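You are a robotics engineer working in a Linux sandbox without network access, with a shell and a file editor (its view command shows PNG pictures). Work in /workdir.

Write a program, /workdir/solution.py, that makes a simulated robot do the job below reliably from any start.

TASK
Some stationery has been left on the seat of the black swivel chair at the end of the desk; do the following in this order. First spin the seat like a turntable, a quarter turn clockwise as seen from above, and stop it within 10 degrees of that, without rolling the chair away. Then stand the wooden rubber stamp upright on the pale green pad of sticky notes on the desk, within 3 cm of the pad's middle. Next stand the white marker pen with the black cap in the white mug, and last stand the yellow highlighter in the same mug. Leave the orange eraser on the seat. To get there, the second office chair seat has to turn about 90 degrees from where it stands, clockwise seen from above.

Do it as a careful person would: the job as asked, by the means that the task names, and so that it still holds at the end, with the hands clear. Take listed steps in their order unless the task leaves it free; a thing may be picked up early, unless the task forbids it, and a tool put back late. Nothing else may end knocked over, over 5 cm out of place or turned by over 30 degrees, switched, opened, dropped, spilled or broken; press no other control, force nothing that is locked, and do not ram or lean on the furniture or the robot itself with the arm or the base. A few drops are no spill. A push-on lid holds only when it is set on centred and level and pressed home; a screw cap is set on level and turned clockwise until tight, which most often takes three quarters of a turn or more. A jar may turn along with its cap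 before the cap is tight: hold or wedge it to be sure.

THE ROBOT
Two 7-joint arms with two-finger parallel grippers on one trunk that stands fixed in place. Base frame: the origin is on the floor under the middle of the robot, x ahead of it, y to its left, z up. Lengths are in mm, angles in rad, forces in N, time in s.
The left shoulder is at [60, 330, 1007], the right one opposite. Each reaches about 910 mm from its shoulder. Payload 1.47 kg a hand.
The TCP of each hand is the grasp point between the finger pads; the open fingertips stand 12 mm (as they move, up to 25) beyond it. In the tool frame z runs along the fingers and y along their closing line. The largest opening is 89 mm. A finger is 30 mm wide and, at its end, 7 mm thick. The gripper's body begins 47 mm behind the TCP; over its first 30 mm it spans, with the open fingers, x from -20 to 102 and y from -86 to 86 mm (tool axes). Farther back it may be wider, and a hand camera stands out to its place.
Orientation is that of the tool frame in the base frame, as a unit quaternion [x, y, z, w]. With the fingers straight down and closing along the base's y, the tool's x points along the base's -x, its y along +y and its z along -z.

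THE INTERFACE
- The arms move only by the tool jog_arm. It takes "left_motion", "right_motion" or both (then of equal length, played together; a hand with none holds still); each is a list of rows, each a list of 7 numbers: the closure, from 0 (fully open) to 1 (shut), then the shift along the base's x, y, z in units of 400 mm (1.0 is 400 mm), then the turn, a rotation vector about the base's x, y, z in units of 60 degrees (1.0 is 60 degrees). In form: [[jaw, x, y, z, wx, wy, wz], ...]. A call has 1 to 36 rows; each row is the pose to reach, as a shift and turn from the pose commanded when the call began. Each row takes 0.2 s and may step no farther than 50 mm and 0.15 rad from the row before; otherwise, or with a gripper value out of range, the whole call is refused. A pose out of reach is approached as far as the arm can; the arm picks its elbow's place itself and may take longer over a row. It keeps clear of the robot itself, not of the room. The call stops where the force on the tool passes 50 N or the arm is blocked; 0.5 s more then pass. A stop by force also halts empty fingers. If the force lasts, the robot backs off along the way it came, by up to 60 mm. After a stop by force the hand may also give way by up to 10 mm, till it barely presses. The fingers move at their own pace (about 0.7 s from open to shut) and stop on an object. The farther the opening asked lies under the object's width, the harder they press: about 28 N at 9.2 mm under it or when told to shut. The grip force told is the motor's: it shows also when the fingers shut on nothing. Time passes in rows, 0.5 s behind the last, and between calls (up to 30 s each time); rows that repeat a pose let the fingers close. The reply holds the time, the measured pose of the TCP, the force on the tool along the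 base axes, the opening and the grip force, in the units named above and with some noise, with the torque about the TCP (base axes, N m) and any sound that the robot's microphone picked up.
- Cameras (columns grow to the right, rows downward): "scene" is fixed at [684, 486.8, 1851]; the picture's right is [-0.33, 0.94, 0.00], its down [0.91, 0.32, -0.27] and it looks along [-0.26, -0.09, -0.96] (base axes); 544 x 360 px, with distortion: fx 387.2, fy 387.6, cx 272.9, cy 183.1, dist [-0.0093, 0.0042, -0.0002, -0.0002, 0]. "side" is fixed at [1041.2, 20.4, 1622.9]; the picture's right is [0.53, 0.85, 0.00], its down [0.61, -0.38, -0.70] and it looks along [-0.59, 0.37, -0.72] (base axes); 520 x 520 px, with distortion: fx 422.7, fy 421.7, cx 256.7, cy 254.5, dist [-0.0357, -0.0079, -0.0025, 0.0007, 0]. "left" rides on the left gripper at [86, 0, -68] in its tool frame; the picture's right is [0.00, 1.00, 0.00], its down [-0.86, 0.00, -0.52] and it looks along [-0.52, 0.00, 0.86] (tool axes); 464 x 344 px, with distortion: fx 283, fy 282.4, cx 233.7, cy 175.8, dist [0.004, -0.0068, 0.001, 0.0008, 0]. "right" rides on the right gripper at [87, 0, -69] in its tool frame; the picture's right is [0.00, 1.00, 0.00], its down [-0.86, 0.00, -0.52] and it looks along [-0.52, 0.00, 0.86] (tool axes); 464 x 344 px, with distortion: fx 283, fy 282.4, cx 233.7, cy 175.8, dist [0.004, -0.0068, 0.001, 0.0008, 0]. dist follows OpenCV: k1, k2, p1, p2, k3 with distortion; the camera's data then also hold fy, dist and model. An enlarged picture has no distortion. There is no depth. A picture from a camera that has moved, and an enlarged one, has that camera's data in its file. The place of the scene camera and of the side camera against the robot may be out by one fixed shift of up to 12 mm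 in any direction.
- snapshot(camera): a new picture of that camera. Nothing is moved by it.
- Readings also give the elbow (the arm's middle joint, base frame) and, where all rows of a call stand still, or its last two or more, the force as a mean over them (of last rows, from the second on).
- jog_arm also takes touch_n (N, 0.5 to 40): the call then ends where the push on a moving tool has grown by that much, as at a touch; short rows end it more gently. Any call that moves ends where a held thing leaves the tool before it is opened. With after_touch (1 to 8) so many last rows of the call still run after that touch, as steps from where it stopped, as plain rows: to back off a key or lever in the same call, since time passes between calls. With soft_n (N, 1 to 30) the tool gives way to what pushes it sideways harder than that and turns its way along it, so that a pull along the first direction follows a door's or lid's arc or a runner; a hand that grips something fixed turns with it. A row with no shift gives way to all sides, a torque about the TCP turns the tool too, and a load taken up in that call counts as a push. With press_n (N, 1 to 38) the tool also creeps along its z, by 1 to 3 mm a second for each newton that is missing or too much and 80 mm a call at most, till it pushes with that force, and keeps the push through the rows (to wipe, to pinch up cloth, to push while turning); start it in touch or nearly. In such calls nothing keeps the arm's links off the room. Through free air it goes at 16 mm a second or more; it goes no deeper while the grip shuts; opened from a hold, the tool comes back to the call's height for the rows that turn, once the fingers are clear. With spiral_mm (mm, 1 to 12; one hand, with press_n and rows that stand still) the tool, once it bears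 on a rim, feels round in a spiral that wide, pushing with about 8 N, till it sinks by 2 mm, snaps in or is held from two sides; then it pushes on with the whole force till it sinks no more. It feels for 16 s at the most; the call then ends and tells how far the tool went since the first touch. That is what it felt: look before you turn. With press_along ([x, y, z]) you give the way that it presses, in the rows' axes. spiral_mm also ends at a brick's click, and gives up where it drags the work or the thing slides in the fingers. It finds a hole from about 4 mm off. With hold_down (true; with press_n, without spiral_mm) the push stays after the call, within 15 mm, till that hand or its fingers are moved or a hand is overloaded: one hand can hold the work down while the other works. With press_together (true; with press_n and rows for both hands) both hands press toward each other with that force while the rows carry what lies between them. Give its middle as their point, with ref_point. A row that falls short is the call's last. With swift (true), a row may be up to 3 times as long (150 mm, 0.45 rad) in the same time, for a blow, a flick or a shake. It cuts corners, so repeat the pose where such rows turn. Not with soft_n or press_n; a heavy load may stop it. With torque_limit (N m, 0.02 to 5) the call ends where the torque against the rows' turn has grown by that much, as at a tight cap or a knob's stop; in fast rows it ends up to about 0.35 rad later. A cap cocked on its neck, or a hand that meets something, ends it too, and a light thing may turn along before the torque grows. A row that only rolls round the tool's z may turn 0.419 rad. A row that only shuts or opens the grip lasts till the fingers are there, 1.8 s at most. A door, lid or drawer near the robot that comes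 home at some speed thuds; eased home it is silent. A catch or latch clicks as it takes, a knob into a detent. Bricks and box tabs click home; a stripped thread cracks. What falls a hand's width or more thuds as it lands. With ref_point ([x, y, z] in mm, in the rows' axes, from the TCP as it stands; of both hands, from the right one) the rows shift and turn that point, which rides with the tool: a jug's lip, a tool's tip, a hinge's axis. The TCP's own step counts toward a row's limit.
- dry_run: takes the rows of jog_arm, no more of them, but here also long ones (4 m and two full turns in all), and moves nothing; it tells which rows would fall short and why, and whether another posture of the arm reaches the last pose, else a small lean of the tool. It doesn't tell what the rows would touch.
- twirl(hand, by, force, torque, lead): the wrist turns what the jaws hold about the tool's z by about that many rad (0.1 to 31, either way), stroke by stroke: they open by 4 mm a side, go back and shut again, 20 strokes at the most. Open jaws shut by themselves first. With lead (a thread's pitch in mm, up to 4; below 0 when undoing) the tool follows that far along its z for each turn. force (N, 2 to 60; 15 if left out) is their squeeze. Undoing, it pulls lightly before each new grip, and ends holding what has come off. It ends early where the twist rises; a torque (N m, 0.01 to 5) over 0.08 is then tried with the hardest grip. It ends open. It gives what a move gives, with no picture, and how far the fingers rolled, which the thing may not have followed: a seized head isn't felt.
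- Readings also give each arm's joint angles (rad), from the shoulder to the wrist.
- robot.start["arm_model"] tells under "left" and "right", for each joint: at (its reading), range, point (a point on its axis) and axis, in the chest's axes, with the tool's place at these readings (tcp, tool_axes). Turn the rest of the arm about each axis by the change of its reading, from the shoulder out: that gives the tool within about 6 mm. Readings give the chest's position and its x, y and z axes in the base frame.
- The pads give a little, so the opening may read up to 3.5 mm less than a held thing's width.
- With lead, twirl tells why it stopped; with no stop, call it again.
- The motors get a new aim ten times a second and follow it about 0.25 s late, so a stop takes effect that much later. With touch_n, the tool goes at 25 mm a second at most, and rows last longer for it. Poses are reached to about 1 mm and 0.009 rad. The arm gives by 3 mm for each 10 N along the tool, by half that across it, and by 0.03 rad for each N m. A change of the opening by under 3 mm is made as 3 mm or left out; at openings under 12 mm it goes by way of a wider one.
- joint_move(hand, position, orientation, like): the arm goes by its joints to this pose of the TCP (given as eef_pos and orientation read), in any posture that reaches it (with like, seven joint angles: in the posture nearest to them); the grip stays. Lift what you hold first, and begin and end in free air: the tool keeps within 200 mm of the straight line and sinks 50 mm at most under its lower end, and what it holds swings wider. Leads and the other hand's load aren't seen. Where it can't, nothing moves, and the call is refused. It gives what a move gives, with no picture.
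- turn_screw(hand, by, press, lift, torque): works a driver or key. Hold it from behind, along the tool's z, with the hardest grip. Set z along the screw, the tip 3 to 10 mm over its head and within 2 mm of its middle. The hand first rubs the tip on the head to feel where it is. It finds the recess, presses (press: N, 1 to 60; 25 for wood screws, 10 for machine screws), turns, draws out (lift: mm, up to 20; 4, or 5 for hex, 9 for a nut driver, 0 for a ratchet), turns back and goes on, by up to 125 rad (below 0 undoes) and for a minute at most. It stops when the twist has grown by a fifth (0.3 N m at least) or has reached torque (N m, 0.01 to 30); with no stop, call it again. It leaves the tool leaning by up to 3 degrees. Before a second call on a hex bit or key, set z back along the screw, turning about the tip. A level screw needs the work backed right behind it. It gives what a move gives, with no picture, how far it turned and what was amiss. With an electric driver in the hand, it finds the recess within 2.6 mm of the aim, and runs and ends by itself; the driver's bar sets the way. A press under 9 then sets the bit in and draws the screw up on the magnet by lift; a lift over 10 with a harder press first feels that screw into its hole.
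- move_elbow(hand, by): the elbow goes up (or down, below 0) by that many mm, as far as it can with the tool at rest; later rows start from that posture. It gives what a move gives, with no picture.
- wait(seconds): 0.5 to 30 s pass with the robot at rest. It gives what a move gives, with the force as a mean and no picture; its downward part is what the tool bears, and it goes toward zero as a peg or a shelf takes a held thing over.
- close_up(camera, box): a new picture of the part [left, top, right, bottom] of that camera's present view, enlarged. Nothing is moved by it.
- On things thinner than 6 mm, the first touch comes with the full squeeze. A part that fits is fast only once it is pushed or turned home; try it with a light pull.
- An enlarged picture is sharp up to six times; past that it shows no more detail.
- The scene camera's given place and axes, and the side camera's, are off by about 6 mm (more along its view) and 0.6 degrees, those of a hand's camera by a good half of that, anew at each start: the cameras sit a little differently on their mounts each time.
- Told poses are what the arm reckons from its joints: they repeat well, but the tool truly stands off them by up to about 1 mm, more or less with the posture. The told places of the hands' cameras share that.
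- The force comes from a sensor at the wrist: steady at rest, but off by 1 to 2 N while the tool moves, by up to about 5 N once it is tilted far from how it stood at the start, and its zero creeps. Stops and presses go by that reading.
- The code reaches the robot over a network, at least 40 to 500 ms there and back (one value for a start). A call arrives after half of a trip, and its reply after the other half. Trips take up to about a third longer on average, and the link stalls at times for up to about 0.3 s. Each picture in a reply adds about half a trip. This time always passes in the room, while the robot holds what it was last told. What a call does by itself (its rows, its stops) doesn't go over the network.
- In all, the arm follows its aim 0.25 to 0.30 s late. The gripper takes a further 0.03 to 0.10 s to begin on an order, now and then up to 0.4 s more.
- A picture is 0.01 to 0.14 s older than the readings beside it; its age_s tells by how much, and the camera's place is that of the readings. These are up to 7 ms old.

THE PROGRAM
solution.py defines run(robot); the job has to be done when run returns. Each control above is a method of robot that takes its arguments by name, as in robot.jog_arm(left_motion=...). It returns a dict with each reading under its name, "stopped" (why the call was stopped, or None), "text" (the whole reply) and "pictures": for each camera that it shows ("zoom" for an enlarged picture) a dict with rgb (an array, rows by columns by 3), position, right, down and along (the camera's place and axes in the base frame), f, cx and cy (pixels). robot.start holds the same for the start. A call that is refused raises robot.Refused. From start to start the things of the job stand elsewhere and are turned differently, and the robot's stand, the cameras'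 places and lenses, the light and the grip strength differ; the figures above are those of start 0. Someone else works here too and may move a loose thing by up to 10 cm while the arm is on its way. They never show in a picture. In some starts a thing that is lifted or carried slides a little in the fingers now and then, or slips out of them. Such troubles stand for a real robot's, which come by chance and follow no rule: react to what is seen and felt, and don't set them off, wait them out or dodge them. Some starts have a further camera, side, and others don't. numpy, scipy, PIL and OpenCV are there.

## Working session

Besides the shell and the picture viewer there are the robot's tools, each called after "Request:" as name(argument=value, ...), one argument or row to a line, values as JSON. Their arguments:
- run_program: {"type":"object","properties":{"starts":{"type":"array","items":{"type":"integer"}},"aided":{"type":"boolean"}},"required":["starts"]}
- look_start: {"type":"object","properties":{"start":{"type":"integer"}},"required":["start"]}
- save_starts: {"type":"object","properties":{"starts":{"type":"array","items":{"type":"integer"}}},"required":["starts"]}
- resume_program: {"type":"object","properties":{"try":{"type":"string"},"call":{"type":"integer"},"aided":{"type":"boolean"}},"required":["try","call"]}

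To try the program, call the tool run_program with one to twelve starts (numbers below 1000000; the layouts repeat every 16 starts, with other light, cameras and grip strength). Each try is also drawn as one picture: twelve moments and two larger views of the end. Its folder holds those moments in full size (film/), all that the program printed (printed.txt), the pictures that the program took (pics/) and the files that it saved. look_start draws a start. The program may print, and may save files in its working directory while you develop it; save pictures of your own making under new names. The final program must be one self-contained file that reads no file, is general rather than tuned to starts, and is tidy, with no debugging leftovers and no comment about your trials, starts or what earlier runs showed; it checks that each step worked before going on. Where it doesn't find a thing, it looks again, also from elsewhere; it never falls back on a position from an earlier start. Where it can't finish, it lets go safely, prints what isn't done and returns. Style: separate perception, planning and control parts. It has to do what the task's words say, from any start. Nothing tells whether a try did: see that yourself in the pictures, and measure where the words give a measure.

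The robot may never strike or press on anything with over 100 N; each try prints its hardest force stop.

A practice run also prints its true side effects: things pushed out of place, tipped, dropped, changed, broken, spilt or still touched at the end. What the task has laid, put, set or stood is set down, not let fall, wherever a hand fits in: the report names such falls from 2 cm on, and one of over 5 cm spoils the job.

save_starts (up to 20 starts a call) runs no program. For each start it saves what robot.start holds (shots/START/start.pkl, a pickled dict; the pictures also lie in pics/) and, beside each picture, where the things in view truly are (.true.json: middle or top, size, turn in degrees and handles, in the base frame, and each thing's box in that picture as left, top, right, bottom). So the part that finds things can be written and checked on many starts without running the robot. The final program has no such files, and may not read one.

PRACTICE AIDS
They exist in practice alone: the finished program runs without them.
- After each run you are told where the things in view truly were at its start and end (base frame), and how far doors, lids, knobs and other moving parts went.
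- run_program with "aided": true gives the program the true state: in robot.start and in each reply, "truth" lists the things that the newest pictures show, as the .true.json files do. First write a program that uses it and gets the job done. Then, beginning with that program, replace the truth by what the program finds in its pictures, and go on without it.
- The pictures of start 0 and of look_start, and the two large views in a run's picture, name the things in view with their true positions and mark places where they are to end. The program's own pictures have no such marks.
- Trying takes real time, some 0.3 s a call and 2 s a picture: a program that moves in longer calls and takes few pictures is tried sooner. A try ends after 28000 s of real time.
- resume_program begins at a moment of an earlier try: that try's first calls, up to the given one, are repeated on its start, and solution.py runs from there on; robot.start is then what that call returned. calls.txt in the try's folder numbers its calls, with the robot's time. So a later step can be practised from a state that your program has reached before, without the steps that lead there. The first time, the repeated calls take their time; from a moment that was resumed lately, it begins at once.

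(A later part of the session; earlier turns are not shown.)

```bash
        other = self.rig.other(arm)
        bearing = azimuth(target - arm.kin.shoulder) if bearing is None else bearing
        for swing, slope in sides:
            obstacles = room_obstacles(self.room)
            if other.load:
                obstacles += other.as_obstacle() + other.as_obstacle(-120 * UP)
            try:
                arm.set_jaws(FULL_OPENING)
                self.go(arm, plan_views(self.planners[arm], target, bearing + swing * DEG, slope * DEG, distance,
                                        arm.tool(), obstacles))
            except Trouble:
                continue
            yield
E
cat > src/e_job.py <<'E'


# ======================================================================================
# The job
# ======================================================================================

FROM_ALL_ROUND = ((0, 72), (70, 58), (-70, 58), (0, 45), (150, 70), (-150, 70))
FROM_THE_SIDE = ((0, 35), (40, 48), (-40, 48), (0, 62))


def merged(known, seen):
    """Two sightings of a place: their mean, unless it has been moved."""
    return (known + seen) / 2 if np.linalg.norm(seen - known) < 18 else seen


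class Scout:
    """Looks about with the hands' cameras and keeps the room's record."""

    def __init__(self, pilot):
        self.pilot, self.rig, self.room = pilot, pilot.rig, pilot.room

    def views(self, arm, target, distance):
        for _ in self.pilot.outlooks(arm, target, distance, FROM_ALL_ROUND):
            yield self.rig.snapshot(arm)

    def learn_room(self):
        """Find the desk with what stands on it, and the chair."""
        room, (left, right) = self.room, self.rig.arms
        first = list(self.rig.first_views.values())
        chair, desk = find_chair(first), find_desk(first[1:])
        for view in self.views(right, desk_area(desk or DESK_RANGE.pose).pose.p, 600):
            desk = find_desk([view]) or desk
            if desk:
                room.bin = find_bin([view], desk) if room.bin is None else room.bin
                room.pad = find_place([view], STAMP, desk_area(desk)) if room.pad is None else room.pad
                room.mug = find_place([view], MARKER, desk_area(desk)) if room.mug is None else room.mug
                if room.pad is not None and room.mug is not None:
                    break
        else:
            raise Trouble("the desk with the pad and the mug was not found")
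        for view in self.views(left, at_height((chair or CHAIR_RANGE.pose).p, SEAT_TOP + 80), 780):
            first.append(view)
            chair = find_chair(first)
            if chair and find_chair([view], chair):
                room.chair, room.desk = chair, desk
                return
        raise Trouble("the chair was not found")

    def seat_views(self):
        """Views of the seat, each of which has shown where the chair stands."""
        middle = seat_area(self.room.chair).pose.p
        for view in self.views(self.rig.nearest(middle), middle, 590):
            known = self.room.chair
            seen = find_chair([view], known) or find_chair([view])
            if seen:
                same = known.distance_to(seen) < 20 and known.angle_to(seen) < 3 * DEG
                self.room.chair = known.toward(seen, 0.25) if same else seen
                yield view

    def seat_yaw(self):
        for _ in self.seat_views():
            return yaw_of(self.room.chair)
        raise Trouble("the chair was lost from sight")

    def take_stock(self, view, area, name):
        """Record the thing, and those on the seat beside it, as seen on the area. True if it was seen."""
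        things, support = self.room.things, area.pose.p[2]
        things.pop(name, None)
        for each in LENGTH:
            if each == name or support == SEAT_TOP and (each not in things or things[each].support == SEAT_TOP):
                seen = find_resting([view], each, area)
                if seen:
                    things[each] = seen
        return name in things

    def locate(self, name, last_place):
        """Find a loose thing, beginning where it last was."""
        def on_seat():
            return any(self.take_stock(view, seat_area(self.room.chair), name) for view in self.seat_views())

        def on_desk(area, distance):
            views = self.views(self.rig.nearest(area.pose.p), area.pose.p, distance)
            return any(self.take_stock(view, area, name) for view in views)

        desk = desk_area(self.room.desk)
        if desk.holds(last_place, slack=40) and on_desk(around(at_height(last_place, DESK_TOP), 130), 420):
            return
        if not on_seat() and not on_desk(desk, 560):
            raise Trouble(f"the {name} was not found")

    def look_closer(self, arm, name):
        """From where the hand hovers, see the thing anew."""
        thing = self.room.things[name]
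        if not self.take_stock(self.rig.snapshot(arm), around(at_height(thing.middle, thing.support), 110), name):
            raise Trouble(f"the {name} is no longer where it was")

    def still_there(self, arm, name):
        thing = self.room.things[name]
        seen = find_resting([self.rig.snapshot(arm)], name, around(at_height(thing.middle, thing.support), 40))
        if seen is None:
            return False
        off = (seen.middle - thing.middle) @ arm.pose.R
        return abs(off[1]) < 8 and np.linalg.norm(off) < 30 and abs(seen.axis @ thing.axis) > np.cos(10 * DEG)

    def watch(self, carrier, known):
        """From the side, measure the load in the fingers and the place where it is to go, known so far as given."""
        watcher, name = self.rig.other(carrier), carrier.load.name
        target = known + (50 if name == STAMP else 130) * UP
        across = carrier.pose.R[:, 1] * np.sign(carrier.pose.R[:, 1] @ (target - watcher.kin.shoulder))
        posts = self.pilot.outlooks(watcher, target, 420, FROM_THE_SIDE, azimuth(across))
        for _ in itertools.chain([] if watcher.parked else [None], posts):
            expected = self.room.place_of(name)
            place = find_place([self.rig.close_up(watcher, expected + 30 * UP, 190)], name, around(expected, 130), expected)
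            views = [self.rig.close_up(watcher, carrier.pose.apply(carrier.load.middle), 110), self.rig.snapshot(carrier)]
            load = find_held(views, carrier.load, carrier.pose)
            if load and place is not None:
                carrier.load = load
                return self.room.shift_place(name, merged(known, place))
        raise Trouble(f"the {name} or its place could not be seen")

    def in_place(self, arm, name):
        """Whether the stamp is seen standing on the pad's middle, or the pen in the mug."""
        room = self.room
        room.things.pop(name, None)
        for _ in self.pilot.outlooks(arm, room.place_of(name) + 50 * UP, 380, FROM_ALL_ROUND[:4]):
            known = room.place_of(name)
            view = self.rig.close_up(arm, known + 40 * UP, 170)
            place = find_place([view], name, around(known, 130), known)
            if place is None:
                continue
            room.shift_place(name, merged(known, place))
            seen = find_resting([view], name, around(place, 45)) if name == STAMP else find_in_mug([view], name, place)
            if seen:
                room.things[name] = replace(seen, pose=seen.pose.shifted(room.place_of(name) - place))
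                return name != STAMP or seen.upright and np.linalg.norm(seen.pose.p - place) < 22
        return False

    def bare_patches(self, arm):
        area = desk_area(self.room.desk)
        for view in self.views(arm, area.pose.p, 560):
            patches = find_bare_patches(view, area)
            if patches:
                return patches
        raise Trouble("no bare patch was seen on the desk")


class Job:
    """The steps of the task, each tried until it is seen to be done."""
    ORDER = (STAMP, MARKER, HIGHLIGHTER)
    ATTEMPTS = 8

    def __init__(self, robot):
        self.room, self.rig = Room(), Rig(robot)
        self.pilot = Pilot(self.rig, self.room)
        self.scout = Scout(self.pilot)
        self.undone = ["seat", *self.ORDER]
        self.failures = []  # tool poses at which a grasp or a setting down went wrong

    def carry_out(self):
        self.scout.learn_room()
        wanted_yaw = yaw_of(self.room.chair) - np.pi / 2
        self.spin_seat(wanted_yaw, 4 * DEG)
        for name in self.ORDER:
            self.deliver(name, self.room.chair.p)
        for name in self.ORDER[:-1]:
            if not self.scout.in_place(self.rig.nearest(self.room.place_of(name)), name):
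                self.undone.append(name)
                self.deliver(name, self.room.place_of(name))
        if abs(wrap(wanted_yaw - self.scout.seat_yaw())) > 8 * DEG:
            self.undone.append("seat")
            self.spin_seat(wanted_yaw, 4 * DEG)

    def attempts(self, what):
        yield from range(self.ATTEMPTS)
        raise Trouble(f"{what} failed {self.ATTEMPTS} times")

    def spin_seat(self, wanted_yaw, tolerance):
        for _ in self.attempts("turning the seat"):
            try:
                self.swivel(wrap(wanted_yaw - yaw_of(self.room.chair)))
            except Trouble as trouble:
                print("Trying again:", trouble)
            if abs(wrap(wanted_yaw - self.scout.seat_yaw())) <= tolerance:
                return self.undone.remove("seat")

    def swivel(self, angle):
        """Lead the seat round by an armrest, by as much of the angle as one grip allows."""
        room, arm = self.room, self.rig.nearest(self.room.chair.p)
        arm.set_jaws(FULL_OPENING)
        ways = plan_turns(self.pilot.planners[arm], room.chair, angle, desk_obstacles(room.desk) + mug_obstacles(room.mug))
        way = self.pilot.go(arm, shunning(ways, self.failures))
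        hover, at_rest = room.chair.inverse() @ way.hover, arm.force
        try:
            arm.glide(way.short_of_goal(50))
            if arm.feel(way.goal, 6):
                self.failures.append(way.goal)
                raise Trouble("a finger came down on the armrest")
            arm.set_jaws(0)
            if abs(arm.opening - (ARMREST_OUT - ARMREST_IN)) > 12:
                raise Trouble("the fingers missed the armrest")
            stretches = int(abs(way.choice) / (12 * DEG)) + 1
            for step in [0.0] + [way.choice / stretches] * stretches:
                outward = unit(at_height(arm.pose.p - room.chair.p, 0))
                relief = np.clip(0.12 * (arm.force - at_rest) @ outward, -3, 3) * outward  # so the chair isn't dragged
                arm.play([arm.pose.turned(UP, share * step, room.chair.p).shifted(share * relief)
                          for share in np.linspace(0, 1, 8 if step else 2)[1:]])
                room.chair = room.chair.turned(UP, step, room.chair.p).shifted(relief)
        finally:
            arm.set_jaws(FULL_OPENING)
            arm.glide(room.chair @ hover)

    def deliver(self, name, last_place):
        arms = {planner: arm for arm, planner in self.pilot.planners.items()}
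        for _ in self.attempts(f"moving the {name}"):
            self.scout.locate(name, last_place)
            move = plan_move(arms, self.room, name, self.failures)
            if move is None:
                raise Trouble(f"no hand can get at the {name}")
            planner, slant, direct = move
            arm, last_place = arms[planner], self.room.things[name].middle
            try:
                self.take(arm, name, slant)
                if direct:
                    self.stand(arm)
                    last_place = self.room.place_of(name)
                    if self.scout.in_place(arm, name):
                        return self.undone.remove(name)
            except Trouble as trouble:
                print("Trying again:", trouble)
                last_place = arm.pose.p
            if arm.load:
                self.lay_down(arm)
                last_place = arm.pose.p

    def line_up(self, arm, name, slant):
        """Hover over the thing until a look at it calls for no more than a small correction; gives the way in."""
        for looks in self.attempts(f"lining up over the {name}"):
            ways = shunning(plan_grasps(self.pilot.planners[arm], self.room, name, slant), self.failures)
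            near = [way for way in ways if looks and arm.is_near(way) and way.cost < ways[0].cost + 1.5]
            if near:
                return near[0]
            self.pilot.go(arm, ways)
            self.scout.look_closer(arm, name)

    def take(self, arm, name, slant):
        arm.set_jaws(GRASP_OPENING[name])
        way = self.line_up(arm, name, slant)
        arm.glide(way.hover)
        try:
            arm.glide(way.short_of_goal(45 if name == STAMP else 32))
            if not self.scout.still_there(arm, name):
                raise Trouble(f"the {name} has been moved")
            if arm.feel(way.goal, 4) and arm.pose.distance_to(way.goal) > 5:
                self.failures.append(way.goal)
                raise Trouble(f"a finger touched something beside the {name}")
            arm.set_jaws(0)
            if abs(arm.opening - 2 * RADIUS[name]) > 6:
                self.failures.append(way.goal)
                arm.set_jaws(GRASP_OPENING[name])
                raise Trouble(f"the fingers missed the {name}")
            arm.load = way.choice.load(self.room.things.pop(name))
        finally:
            arm.glide(way.hover)

    def stand(self, arm):
        """Bring the load over its place, correct the aim by eye, and set it down by touch."""
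        name, planner = arm.load.name, self.pilot.planners[arm]
        known, gate_height = self.room.place_of(name), 25 if name == STAMP else MUG_RIM - MUG_FLOOR + 20
        way = self.pilot.go(arm, shunning(plan_standing(planner, self.room, arm.load), self.failures))
        for attempt in self.attempts(f"setting the {name} down"):
            self.scout.watch(arm, known)
            ways, last = shunning(plan_standing(planner, self.room, arm.load), self.failures), way
            kept = [way for way in ways if way.choice == last.choice and way.cost < ways[0].cost + 1.5]
            way = min(kept, key=lambda way: joint_distance(way.q, last.q)) if kept else None
            if not way or way.goal.distance_to(last.goal) > 20 or way.goal.angle_to(last.goal) > 12 * DEG:
                arm.glide(last.hover)
                near = [each for each in kept + ways if arm.is_near(each) and each.cost < ways[0].cost + 1.5]
                way = near[0] if near else self.pilot.go(arm, ways)
                arm.glide(way.hover)
                continue
            gate = way.short_of_goal(gate_height)
            settled = arm.pose.distance_to(gate) < 4 + 2 * attempt and arm.pose.angle_to(gate) < (4 + attempt) * DEG
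            arm.glide(gate, 60)
            if settled:
                if arm.feel(way.short_of_goal(-20), 3) and arm.pose.p[2] < way.goal.p[2] + 14:
                    return self.release(arm)
                self.failures.append(way.goal)
                arm.glide(way.hover, 60)

    def release(self, arm):
        arm.let_go(RELEASE_OPENING[arm.load.name])
        arm.glide(arm.pose.shifted(50 * unit(UP - arm.pose.R[:, 2])), 50)
        arm.glide(arm.pose.shifted(70 * UP))

    def lay_down(self, arm):
        """Leave the load on a bare patch of the desk, for either hand to take it anew."""
        patches = self.scout.bare_patches(self.rig.other(arm))
        shoulders = [each.kin.shoulder for each in self.rig.arms]
        way = self.pilot.go(arm, plan_laying(self.pilot.planners[arm], self.room, arm.load, patches, shoulders))
        arm.glide(way.short_of_goal(35))
        arm.feel(way.short_of_goal(-15), 3)
        self.release(arm)

    def clear_hands(self):
        """Set down whatever is still held, and park both arms."""
        for arm in sorted(self.rig.arms, key=lambda arm: arm.load is None):
            try:
                if arm.load:
                    self.put_away(arm)
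                self.pilot.park(arm)
            except Trouble as trouble:
                print("While clearing the hands:", trouble)

    def put_away(self, arm):
        try:
            self.lay_down(arm)
        except Trouble:
            if arm.load and arm.feel(Pose(at_height(arm.pose.p, SEAT_TOP), arm.pose.R), 3):
                self.release(arm)


def run(robot):
    job = Job(robot)
    try:
        job.carry_out()
    except (Trouble, robot.Refused) as trouble:
        print(f"Stopped, as {trouble}. Not done: {', '.join(job.undone) or 'the last check'}.")
    else:
        print("Done: the seat is turned, the stamp stands on the pad and both pens stand in the mug.")
    job.clear_hands()
E
python3 - <<'E'
s=open('/workdir/src/a_common.py').read()
s=s.replace("from dataclasses import dataclass, field","from dataclasses import dataclass, field, replace")
open('/workdir/src/a_common.py','w').write(s)
s=open('/workdir/src/b_perception.py').read()
a=s.index('def find_chair'); b=s.index('def find_bin')
s=s[:a]+'''# What the arms can work on lies in front of the robot: a chair to its left, a desk's corner about its middle.
CHAIR_RANGE = Area(Pose(np.array([560.0, 350.0, 0.0])), (250, 350))
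DESK_RANGE = Area(Pose(np.array([300.0, 0.0, DESK_TOP])), (170, 280))


def find_chair(views, near=None):
    if near is None:
        return surest(fit(views, chair_outline(), CHAIR_RANGE.search(CHAIR_RANGE.pose, np.pi, 300), 26, 5, keep=8), 0.3)
    return surest(fit(views, chair_outline(), around(near.p, 50).search(near, 30 * DEG, 300), 16, 4, keep=3), 0.3)


def find_desk(views):
    return surest(fit(views, desk_outline(), DESK_RANGE.search(DESK_RANGE.pose, 0.2, 300), 14, 6), 0.4)


'''+s[b:]
open('/workdir/src/b_perception.py','w').write(s)
E
cat > dev/harness.py <<'E'


# ---- development harness ----
import json, pickle, time, traceback, builtins
np.set_printoptions(precision=1, suppress=True, linewidth=220)
LOG=open('log.txt','w'); H={'T':{}, 'n':0, 'scores':[], 'recs':[], 't':0}
def log(*a): LOG.write('%3d %4.0fs '%(H['n'],H['t'])+' '.join(str(x) for x in a)+'\n'); LOG.flush()
def print(*a): log('PRINT',*a); builtins.print(*a)
CH='second office chair seat'
class Spy:
    def __init__(s,robot):
        s._r=robot; s.start=robot.start; s.Refused=robot.Refused; H['T']={t['name']:t for t in robot.start.get('truth',[])}
    def __getattr__(s,name):
        def f(**kw):
            try: r=getattr(s._r,name)(**kw)
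            except s.Refused as e: log('REFUSED',name,kw.get('hand'),np.array(kw.get('position',0)),e); raise
            H['n']+=1; H['t']=r.get('time',H['t'])
            if r['stopped'] and 'as much as was asked' not in r['stopped']: log('STOP',name,r['stopped'])
            for k in r:
                if 'sound' in k or 'hear' in k: log('SOUND',k,r[k])
            if name=='joint_move':
                d=joint_distance(np.array(r[kw['hand']+'_joint angles']),np.array(kw['like']))
                if d>120: log('OFFPATH',kw['hand'],round(d))
            if r['pictures']:
                for t in r.get('truth',[]): H['T'][t['name']]=t
                for p in r['pictures'].values(): p['n']=H['n']
            return r
        return f
_init=View.__init__
def __init(self,p): _init(self,p); self.pic=p
View.__init__=__init
_surest=surest
def surest(fits,least):
    H['scores'].append(max(fits,key=lambda p:p[0])); return _surest(fits,least)
def true_place(name):
    T=H['T']
    if name==STAMP: return at_height(T['sticky notes']['centre'],PAD_TOP)
    return at_height(np.array(T['mug']['centre'])-19*heading(T['mug']['yaw']*DEG),MUG_FLOOR)
def true_chair(): C=H['T'][CH]; return chair_pose(*C['pivot'][:2],(C['now']-90)*DEG)
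def err(fn,a,r):
    T=H['T']
    try:
        if r is None:
            return 'None'+(' truth %s'%T[a[1]]['centre'] if fn in('find_resting','find_in_mug') and a[1] in T else '')
        if fn=='find_chair': c=true_chair(); return '%s %.1fdeg'%((r.p-c.p)[:2],wrap(yaw_of(r)-yaw_of(c))/DEG)
        if fn=='find_desk': return '%s %.1fdeg'%((r.p-true_chair().p-[-266,-383,0])[:2],yaw_of(r)/DEG)
        if fn=='find_bin': return (r-true_chair().p-[275,-654,0])[:2]
        if fn=='find_place': return (r-true_place(a[1]))[:2]
        if fn=='find_bare_patches': return len(r)
        if fn=='find_held':
            w=Thing(r.name,a[2]@r.pose); g=Thing(r.name,a[2]@a[1].pose); t=T[r.name]; el=lambda th:(np.arccos(th.axis[2]) if r.name==STAMP else np.arcsin(abs(th.axis[2])))/DEG
            return 'est %s guess %s tilt est %.0f guess %.0f true %s'%(w.middle-t['centre'],g.middle-t['centre'],el(w),el(g),t['tilt'])
        return '%s tilt %.0f true %s'%(r.middle-T[r.name]['centre'],np.arcsin(min(1,abs(r.axis[2])))/DEG,T[r.name]['tilt'])
    except KeyError: return 'found'
def plain(x):
    if isinstance(x,View): return ('View',{k:v for k,v in x.pic.items()})
    if isinstance(x,Pose): return ('Pose',x.p,x.R)
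    if isinstance(x,Thing): return ('Thing',x.name,plain(x.pose),x.support)
    if isinstance(x,Area): return ('Area',plain(x.pose),x.reach)
    if isinstance(x,list): return [plain(y) for y in x]
    return x
def wrap_finder(fn):
    inner=globals()[fn]
    def f(*a):
        H['scores']=[]; r=inner(*a); sc=H['scores'][-1][0] if H['scores'] else 0
        nm=a[1] if len(a)>1 and isinstance(a[1],str) else ''
        log('  ',fn[5:],nm,'%.2f'%sc,err(fn,a,r))
        H['recs'].append(dict(fn=fn,n=H['n'],args=plain(list(a)),score=sc,result=plain(r) if fn!='find_bare_patches' else None,T=dict(H['T'])))
        return r
    globals()[fn]=f
for fn in [k for k in list(globals()) if k.startswith('find_')]: wrap_finder(fn)
def wrap_method(cls,m,after=None):
    inner=getattr(cls,m)
    def f(self,*a,**k):
        if not after: log(m,*[x.side if isinstance(x,Arm) else x for x in a if isinstance(x,(str,Arm,int,float))])
        r=inner(self,*a,**k)
        if after: after(self,r,*a)
        return r
    setattr(cls,m,f)
for m in ('swivel','deliver','take','stand','release','lay_down','clear_hands'): wrap_method(Job,m)
wrap_method(Job,'line_up',lambda s,w,arm,*a: log('  way',w.choice,'cost %.1f'%w.cost))
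wrap_method(Arm,'feel',lambda s,r,goal,force: log('  feel',r,s.pose.p-goal.p,s.force))
wrap_method(Arm,'set_jaws',lambda s,r,o: o==0 and log('  grip',s.opening,s.force))
wrap_method(Planner,'path',lambda s,r,*a: r is None and log('NOPATH'))
wrap_method(Pilot,'_reach',lambda s,w,arm,ways: log('  at',arm.side,w.hover.p.round(),'cost %.1f'%w.cost))
_run=run
def run(robot):
    t0=time.process_time()
    try: _run(Spy(robot))
    except Exception: print(traceback.format_exc()[-900:])
    log('cpu',round(time.process_time()-t0))
    pickle.dump(H['recs'],open('recs.pkl','wb'))
E
cat > dev/mk.sh <<'E'
cd /workdir; cat src/[a-e]_*.py > dev/lib.py
case "$1" in dev) cat src/[a-e]_*.py dev/harness.py $2 > solution.py;; final) cat src/[a-e]_*.py > solution.py;; esac
E
sh dev/mk.sh dev; python3 -c "import ast;ast.parse(open('/workdir/solution.py').read())"; python3 -m pyflakes dev/lib.py 2>&1 | head
```

```text
python3.13: No module named pyflakes
```

Request:
run_program(
  starts=[0,13],
  aided=true,
)

```text
start 0: the program ran to its end; ended at 279 s after 171 calls; force stops 0; side effects: none; picture: runs/011_start0/film.png
truly, at the start (base frame, mm): second office chair seat middle [500.0, 550.0, 591.0], turned to 90.0 degrees (shut 0.0, open 90.0); rubber stamp middle [663.0, 439.0, 505.0], turned -90.0 degrees; sticky notes middle [463.0, 28.0, 755.0], turned 25.0 degrees; marker pen middle [356.0, 414.0, 475.0], turned -136.0 degrees; mug middle [626.0, 23.0, 797.0], turned -27.0 degrees; highlighter middle [375.0, 262.0, 474.0], turned -118.0 degrees
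truly, at the end (base frame, mm): second office chair seat middle [600.0, 451.0, 591.0], turned to 0.8 degrees (shut 0.0, open 90.0); rubber stamp middle [463.0, 27.0, 799.0], turned -86.0 degrees; sticky notes middle [463.0, 28.0, 755.0], turned 25.0 degrees; marker pen middle [462.0, 593.0, 475.0], turned 135.0 degrees; mug middle [626.0, 23.0, 797.0], turned -27.0 degrees; highlighter middle [310.0, 572.0, 474.0], turned 153.0 degrees
truly, parts that move: second office chair seat turns from 0 (shut) to 90 (open) degrees: 90 at the start, 0.8 to 90 on the way, 0.8 at the end
Trying again: the marker pen has been moved
Trying again: the marker pen has been moved
Trying again: the marker pen has been moved
Trying again: the marker pen has been moved
Trying again: the marker pen has been moved
Trying again: the marker pen has been moved
Trying again: the marker pen has been moved
Trying again: the marker pen has been moved
Stopped, as moving the marker pen failed 8 times. Not done: marker pen, highlighter.

start 13: the program ran to its end; ended at 238 s after 150 calls; force stops 0; side effects: none; picture: runs/011_start13/film.png
truly, at the start (base frame, mm): second office chair seat middle [600.0, 350.0, 591.0], turned to 90.0 degrees (shut 0.0, open 90.0); rubber stamp middle [761.0, 248.0, 505.0], turned -90.0 degrees; sticky notes middle [462.0, -327.0, 755.0], turned -65.0 degrees; marker pen middle [547.0, 124.0, 475.0], turned -79.0 degrees; mug middle [634.0, -417.0, 797.0], turned 158.0 degrees; highlighter middle [702.0, 337.0, 474.0], turned 102.0 degrees
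truly, at the end (base frame, mm): second office chair seat middle [700.0, 249.0, 591.0], turned to -0.5 degrees (shut 0.0, open 90.0); rubber stamp middle [463.0, -324.0, 799.0], turned -170.0 degrees; sticky notes middle [462.0, -327.0, 755.0], turned -65.0 degrees; marker pen middle [652.0, -246.0, 759.0], turned 45.0 degrees; mug middle [634.0, -417.0, 797.0], turned 158.0 degrees; highlighter middle [686.0, 147.0, 474.0], turned 11.0 degrees
truly, parts that move: second office chair seat turns from 0 (shut) to 90 (open) degrees: 90 at the start, -0.5 to 90 on the way, -0.5 at the end
Trying again: the right arm found no clear way
Stopped, as the right arm found no clear way. Not done: marker pen, highlighter.
```

```bash
cd /workdir; head -75 runs/011_start0/log.txt | cut -c1-170; echo; tail -42 runs/011_start13/log.txt | cut -c1-170
```

```text
  0    0s    chair  0.40 [1.3 5.5] -0.2deg
  0    0s    desk  0.69 [-2.2  5.4] 0.1deg
  1    5s   at left [ 330.  560. 1247.] cost 0.0
  4   13s OFFPATH right 1384
  7   18s   at right [ 291. -239. 1211.] cost 5.0
  8   18s    desk  0.68 [8.2 4.9] -1.7deg
  8   18s    bin  0.31 [ 7.7 -2.5]
  8   18s    place rubber stamp 0.80 [ 1.7 -3.3]
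  8   18s    place marker pen 0.68 [ 3.6 -3.9]
 10   22s   at right [ 330. -560. 1247.] cost 0.1
 13   32s OFFPATH left 1344
 16   37s   at left [ 261.  387. 1179.] cost 5.0
 17   37s    chair  0.45 [0.8 2.5] -0.1deg
 17   37s    chair  0.60 [ 0.8 -1.9] 0.8deg
 17   37s swivel -1.5707963267948966
 20   47s   at left [220. 531. 764.] cost 0.8
 22   52s   feel False [ 0.2  0.1 -0.1] [-0.2 -0.2 -0.1]
 23   54s   grip 59.5 [-4.4  1.2  2.1]
 38   81s   at left [404. 378. 944.] cost 0.8
 39   81s    chair  0.50 [-1.1  0.3] -0.2deg
 39   81s deliver rubber stamp
 40   83s   at left [403. 378. 944.] cost 0.8
 41   83s    chair  0.50 [-0.6  0.3] -0.2deg
 41   83s    resting rubber stamp 0.70 [-3.6  1.6  0. ] tilt 90 true 0
 41   83s    resting marker pen 0.86 [-4.5 -1.4  0. ] tilt 0 true 0
 41   83s    resting highlighter 0.78 [-1.  -1.   0.5] tilt 0 true 0
 41   83s    resting eraser 0.62 found
 41   83s take left rubber stamp 20
 44   91s   at left [502. 306. 651.] cost 0.0
 45   91s    resting rubber stamp 0.63 [-3.  -1.5  0. ] tilt 90 true 0
 45   91s    resting marker pen 0.46 None truth [462.0, 593.0, 475.0]
 45   91s    resting highlighter 0.10 None truth [310.0, 572.0, 474.0]
 45   91s    resting eraser 0.13 None truth [560.0, 451.0, 472.0]
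 45   91s   way Grasp(by_foot=False, slant=20, closing=2.443460952792061, roll=0.0) cost 0.0
 48   95s    resting rubber stamp 0.58 [-5.1 -1.5  0. ] tilt 90 true 0
 49   99s   feel False [-0.1 -0.2  0.5] [ 0.   0.2 -0.5]
 50  101s   grip 31.2 [-0.3 -0.1 -0.2]
 51  103s stand left
 54  109s   at left [463.  26. 947.] cost 0.0
 56  112s   at right [ 405. -257.  954.] cost 1.8
 57  112s    place rubber stamp 0.92 [-6.7 -2.9]
 59  112s    held  0.28 est [-1.7 -2.2 -6.2] guess [ 0.2 -0.8  0.5] tilt est 2 guess 0 true 0
 61  116s    place rubber stamp 0.94 [-6.5 -3.3]
 63  116s    held  0.32 est [-2.5 -1.7 -7.3] guess [-1.7 -2.8 -6.5] tilt est 2 guess 0 true 2
 65  121s   feel True [ 0.6 -0.1 15.1] [-0.8 -0.4 -0.1]
 65  121s release left
 71  130s   at right [ 330. -560. 1247.] cost 0.0
 73  132s   at left [ 360.  101. 1062.] cost 0.3
 74  132s    place rubber stamp 0.89 [-2.1 -1.2]
 74  132s    resting rubber stamp 0.48 [-0.6 -2.2  0. ] tilt 90 true 0
 74  132s deliver marker pen
 76  137s   at left [403. 378. 944.] cost 0.8
 77  137s    chair  0.50 [-0.8  0.7] -0.2deg
 77  137s    resting marker pen 0.64 [-2.4  3.8 -0. ] tilt 0 true 0
 77  137s take left marker pen 80
 80  144s   at left [497. 546. 614.] cost 0.5
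 81  144s    resting marker pen 0.66 [-6.4 -2.7 -0. ] tilt 0 true 0
 81  144s   way Grasp(by_foot=True, slant=80, closing=0.0, roll=0.0) cost 0.5
 84  148s    resting marker pen 0.63 [ 29.2 -35.5  -0. ] tilt 0 true 0
 85  150s PRINT Trying again: the marker pen has been moved
 88  155s   at left [403. 378. 944.] cost 0.8
 89  155s    chair  0.50 [-1.3  2.8] -0.6deg
 89  155s    resting marker pen 0.66 [-2.1  2.  -0. ] tilt 0 true 0
 89  155s take left marker pen 80
 92  162s   at left [498. 544. 614.] cost 0.5
 93  162s    resting marker pen 0.65 [-6.3 -2.5 -0. ] tilt 0 true 0
 93  162s   way Grasp(by_foot=True, slant=80, closing=0.0, roll=0.0) cost 0.5
 96  166s    resting marker pen 0.63 [ 28.9 -35.7  -0. ] tilt 0 true 0
 97  168s PRINT Trying again: the marker pen has been moved
100  173s   at left [402. 378. 944.] cost 0.8
101  173s    chair  0.50 [-0.1  4.5] -0.7deg
101  173s    resting marker pen 0.66 [-2.1  2.6 -0. ] tilt 0 true 0
101  173s take left marker pen 80
104  180s   at left [498. 545. 614.] cost 0.5
105  180s    resting marker pen 0.66 [-6.4 -2.8 -0. ] tilt 0 true 0

 94  171s REFUSED joint_move right [ 648.9 -422.9 1035.2] it found no way there; nothing moved
 97  178s   at right [ 649. -424. 1035.] cost 1.6
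 99  181s   at left [ 620. -137. 1031.] cost 1.8
100  181s    place marker pen 0.68 [-4.4 -4.4]
102  181s    held  0.46 est [-2.2 -0.4  3. ] guess [-0.6  2.1  1.3] tilt est 82 guess 80 true 80
104  183s    place marker pen 0.65 [-5.4 -1.7]
106  183s    held  0.38 est [25.1  6.1 13.1] guess [-2.  -0.2  3.7] tilt est 72 guess 80 true 78
109  188s   at left [ 330.  560. 1247.] cost 0.0
110  190s REFUSED joint_move right [ 681.9 -518.7 1049.6] it found no way there; nothing moved
110  190s REFUSED joint_move right [ 681.8 -518.8 1049.9] it found no way there; nothing moved
110  190s REFUSED joint_move right [ 682.  -517.5 1044.4] it found no way there; nothing moved
110  190s REFUSED joint_move right [ 682.  -517.4 1044.1] it found no way there; nothing moved
110  190s REFUSED joint_move right [ 684.4 -506.3 1041.8] it found no way there; nothing moved
110  190s REFUSED joint_move right [ 684.4 -506.3 1041.8] it found no way there; nothing moved
110  190s PRINT Trying again: the right arm found no clear way
110  190s lay_down right
112  196s   at left [ 464. -228. 1173.] cost 0.0
113  196s    bare_patches  0.00 333
114  199s OFFPATH left 195
115  201s   at left [ 330.  560. 1247.] cost 0.1
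116  202s REFUSED joint_move right [ 481.4 -199.1  955.3] it found no way there; nothing moved
116  202s REFUSED joint_move right [ 491.1 -204.9  948.8] it found no way there; nothing moved
116  202s REFUSED joint_move right [ 493.6 -226.5  953.8] it found no way there; nothing moved
116  202s REFUSED joint_move right [ 480.2 -209.7  959.7] it found no way there; nothing moved
116  202s REFUSED joint_move right [ 599.7 -306.  1065.6] it found no way there; nothing moved
116  202s REFUSED joint_move right [ 489.7 -215.4  951.5] it found no way there; nothing moved
116  202s PRINT Stopped, as the right arm found no clear way. Not done: marker pen, highlighter.
116  202s clear_hands
116  202s lay_down right
119  209s   at left [ 400. -139. 1107.] cost 6.0
120  209s    bare_patches  0.00 320
123  215s   at left [ 330.  560. 1247.] cost 0.1
123  215s REFUSED joint_move right [ 482.9 -199.7  956.5] it found no way there; nothing moved
123  215s REFUSED joint_move right [ 492.7 -205.6  949.9] it found no way there; nothing moved
123  215s REFUSED joint_move right [ 495.9 -227.4  955.4] it found no way there; nothing moved
123  215s REFUSED joint_move right [ 481.4 -210.5  960.7] it found no way there; nothing moved
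123  215s REFUSED joint_move right [ 602.5 -305.1 1069.6] it found no way there; nothing moved
123  215s REFUSED joint_move right [ 491.  -216.3  952.4] it found no way there; nothing moved
125  228s   feel True [  0.1  -0.2 414.9] [1.8 0.2 2.7]
125  228s release right
131  238s   at right [ 330. -560. 1247.] cost 0.0
131  238s cpu 23
```

```bash
cd /workdir; wc -l src/*.py dev/harness.py; cat src/a_common.py
```

```text
  184 src/a_common.py
  399 src/b_perception.py
  522 src/c_planning.py
  185 src/d_control.py
  330 src/e_job.py
   92 dev/harness.py
 1712 total
"""Spin the chair's seat a quarter turn, then move the stamp to the pad and the pens to the mug.

Parts: shapes and geometry, perception, planning, control, and the job itself.
Lengths are in mm, angles in rad, forces in N, all in the robot's base frame.
"""
import itertools
from dataclasses import dataclass, field, replace

import cv2
import numpy as np
from scipy.spatial import cKDTree
from scipy.spatial.transform import Rotation

# ======================================================================================
# Shapes and geometry
# ======================================================================================

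UP = np.array([0.0, 0.0, 1.0])
EAST, NORTH = np.array([1.0, 0.0, 0.0]), np.array([0.0, 1.0, 0.0])
DEG = np.pi / 180

# The chair in its own frame: origin on the floor under the swivel, y toward the backrest.
SEAT_TOP, SEAT_OUTLINE_Z = 466.0, 445.0
SEAT_HALF_WIDTH, SEAT_FRONT, SEAT_REAR = 230.0, -230.0, 203.0
ARMREST_IN, ARMREST_OUT, ARMREST_FRONT, ARMREST_REAR = 250.0, 312.0, -128.0, 96.0
ARMREST_TOP, ARMREST_UNDER = 667.0, 638.0
POST_IN, POST_OUT, POST_HALF_WIDTH = 268.0, 287.0, 18.0
SPINE_HALF_WIDTH, SPINE_FRONT, SPINE_REAR = 33.0, 238.0, 250.0
BACK_HALF_WIDTH, BACK_HALF_THICKNESS, BACK_BULGE = 210.0, 23.0, 20.0
BACK_FOOT, BACK_HEAD = np.array([0.0, 225.0, 588.0]), np.array([0.0, 263.0, 997.0])
BACK_HEIGHT = float(np.linalg.norm(BACK_HEAD - BACK_FOOT))

DESK_TOP, DESK_END = 750.0, 480.0  # its end reaches so far from the corner by the chair
PAD_SIDE, PAD_TOP = 76.0, DESK_TOP + 10.0
MUG_RADIUS, MUG_BORE, MUG_HANDLE_REACH = 39.0, 35.0, 78.0
MUG_FLOOR, MUG_RIM = DESK_TOP + 7.0, DESK_TOP + 95.0
BIN_RADIUS, BIN_RIM = 118.0, DESK_TOP + 190.0

STAMP, MARKER, HIGHLIGHTER, ERASER = "rubber stamp", "marker pen", "highlighter", "eraser"
LENGTH = {STAMP: 78.0, MARKER: 135.0, HIGHLIGHTER: 122.0, ERASER: 62.0}
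RADIUS = {STAMP: 16.0, MARKER: 9.0, HIGHLIGHTER: 8.5, ERASER: 11.0}
MARKER_BODY = (7.0, 86.0)  # its white part, from the foot
STAMP_BLOCK = np.array([62.0, 28.0, 20.0])
STAMP_KNOB_Z = LENGTH[STAMP] - RADIUS[STAMP]

FULL_OPENING = 89.0


class Trouble(Exception):
    """A step could not be carried out as planned."""


def ramp(x, low, high):
    return np.clip((x - low) / (high - low), 0, 1)


def unit(v):
    v = np.asarray(v, float)
    return v / np.maximum(np.linalg.norm(v, axis=-1, keepdims=True), 1e-9)


def turn(axis, angle):
    return Rotation.from_rotvec(unit(axis) * angle).as_matrix()


def heading(angle):
    return np.array([np.cos(angle), np.sin(angle), 0.0])


def azimuth(v):
    return float(np.arctan2(v[1], v[0]))


def wrap(angle):
    return (angle + np.pi) % (2 * np.pi) - np.pi


def at_height(p, z):
    return np.array([p[0], p[1], z], float)


def frame(z, x_hint):
    """Axes whose z is given and whose x lies as near x_hint as it can."""
    z = unit(z)
    x = unit(x_hint - np.dot(x_hint, z) * z)
    return np.column_stack([x, np.cross(z, x), z])


@dataclass
class Pose:
    p: np.ndarray
    R: np.ndarray = field(default_factory=lambda: np.eye(3))

    def __matmul__(self, other):
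        return Pose(self.p + self.R @ other.p, self.R @ other.R)

    def inverse(self):
        return Pose(-self.R.T @ self.p, self.R.T)

    def apply(self, points):
        return np.asarray(points, float) @ self.R.T + self.p

    def shifted(self, by):
        return Pose(self.p + by, self.R)

    def turned(self, axis, angle, about):
        R = turn(axis, angle)
        return Pose(about + R @ (self.p - about), R @ self.R)

    def distance_to(self, other):
        return float(np.linalg.norm(other.p - self.p))

    def angle_to(self, other):
        return float(Rotation.from_matrix(other.R @ self.R.T).magnitude())

    def toward(self, other, share):
        twist = Rotation.from_matrix(other.R @ self.R.T).as_rotvec()
        return Pose(self.p + share * (other.p - self.p),
                    Rotation.from_rotvec(share * twist).as_matrix() @ self.R)


def chair_pose(x, y, yaw):
    return Pose(np.array([x, y, 0.0]), turn(UP, yaw))


def backrest_pose():
    return Pose(BACK_FOOT, frame(BACK_HEAD - BACK_FOOT, EAST))


def yaw_of(pose):
    return azimuth(pose.R[:, 0])


@dataclass
class Thing:
    """A pen or the stamp. Its frame has the origin at its foot and z toward its cap or knob."""
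    name: str
    pose: Pose
    support: float = SEAT_TOP

    @property
    def axis(self):
        return self.pose.R[:, 2]

    @property
    def middle(self):
        return self.pose.p + self.axis * LENGTH[self.name] / 2

    @property
    def upright(self):
        return self.axis[2] > np.cos(15 * DEG)

    def balls(self):
        """Rows of x, y, z, radius that cover it."""
        if self.name == STAMP:
            local = [[x, 0, 11, 15] for x in (-19, 0, 19)] + [[0, 0, 34, 11], [0, 0, STAMP_KNOB_Z, 16]]
        else:
            radius = RADIUS[self.name]
            local = [[0, 0, z, radius] for z in np.linspace(6, LENGTH[self.name] - 6, 12)]
        local = np.array(local, float)
        return np.column_stack([self.pose.apply(local[:, :3]), local[:, 3]])



@dataclass
class Room:
    """Where things were last seen. The desk's pose is that of its corner by the chair."""
    chair: Pose = None
    desk: Pose = None
    bin: np.ndarray = None
    pad: np.ndarray = None
    mug: np.ndarray = None
    things: dict = field(default_factory=dict)

    def place_of(self, name):
        """Where a thing is to be stood."""
        return self.pad if name == STAMP else self.mug

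    def shift_place(self, name, place):
        """Set where the thing's pad or mug is; what stands there goes along."""
        for thing in self.things.values():
            if thing.support == place[2]:
                thing.pose = thing.pose.shifted(place - self.place_of(name))
        setattr(self, "pad" if name == STAMP else "mug", place)
```

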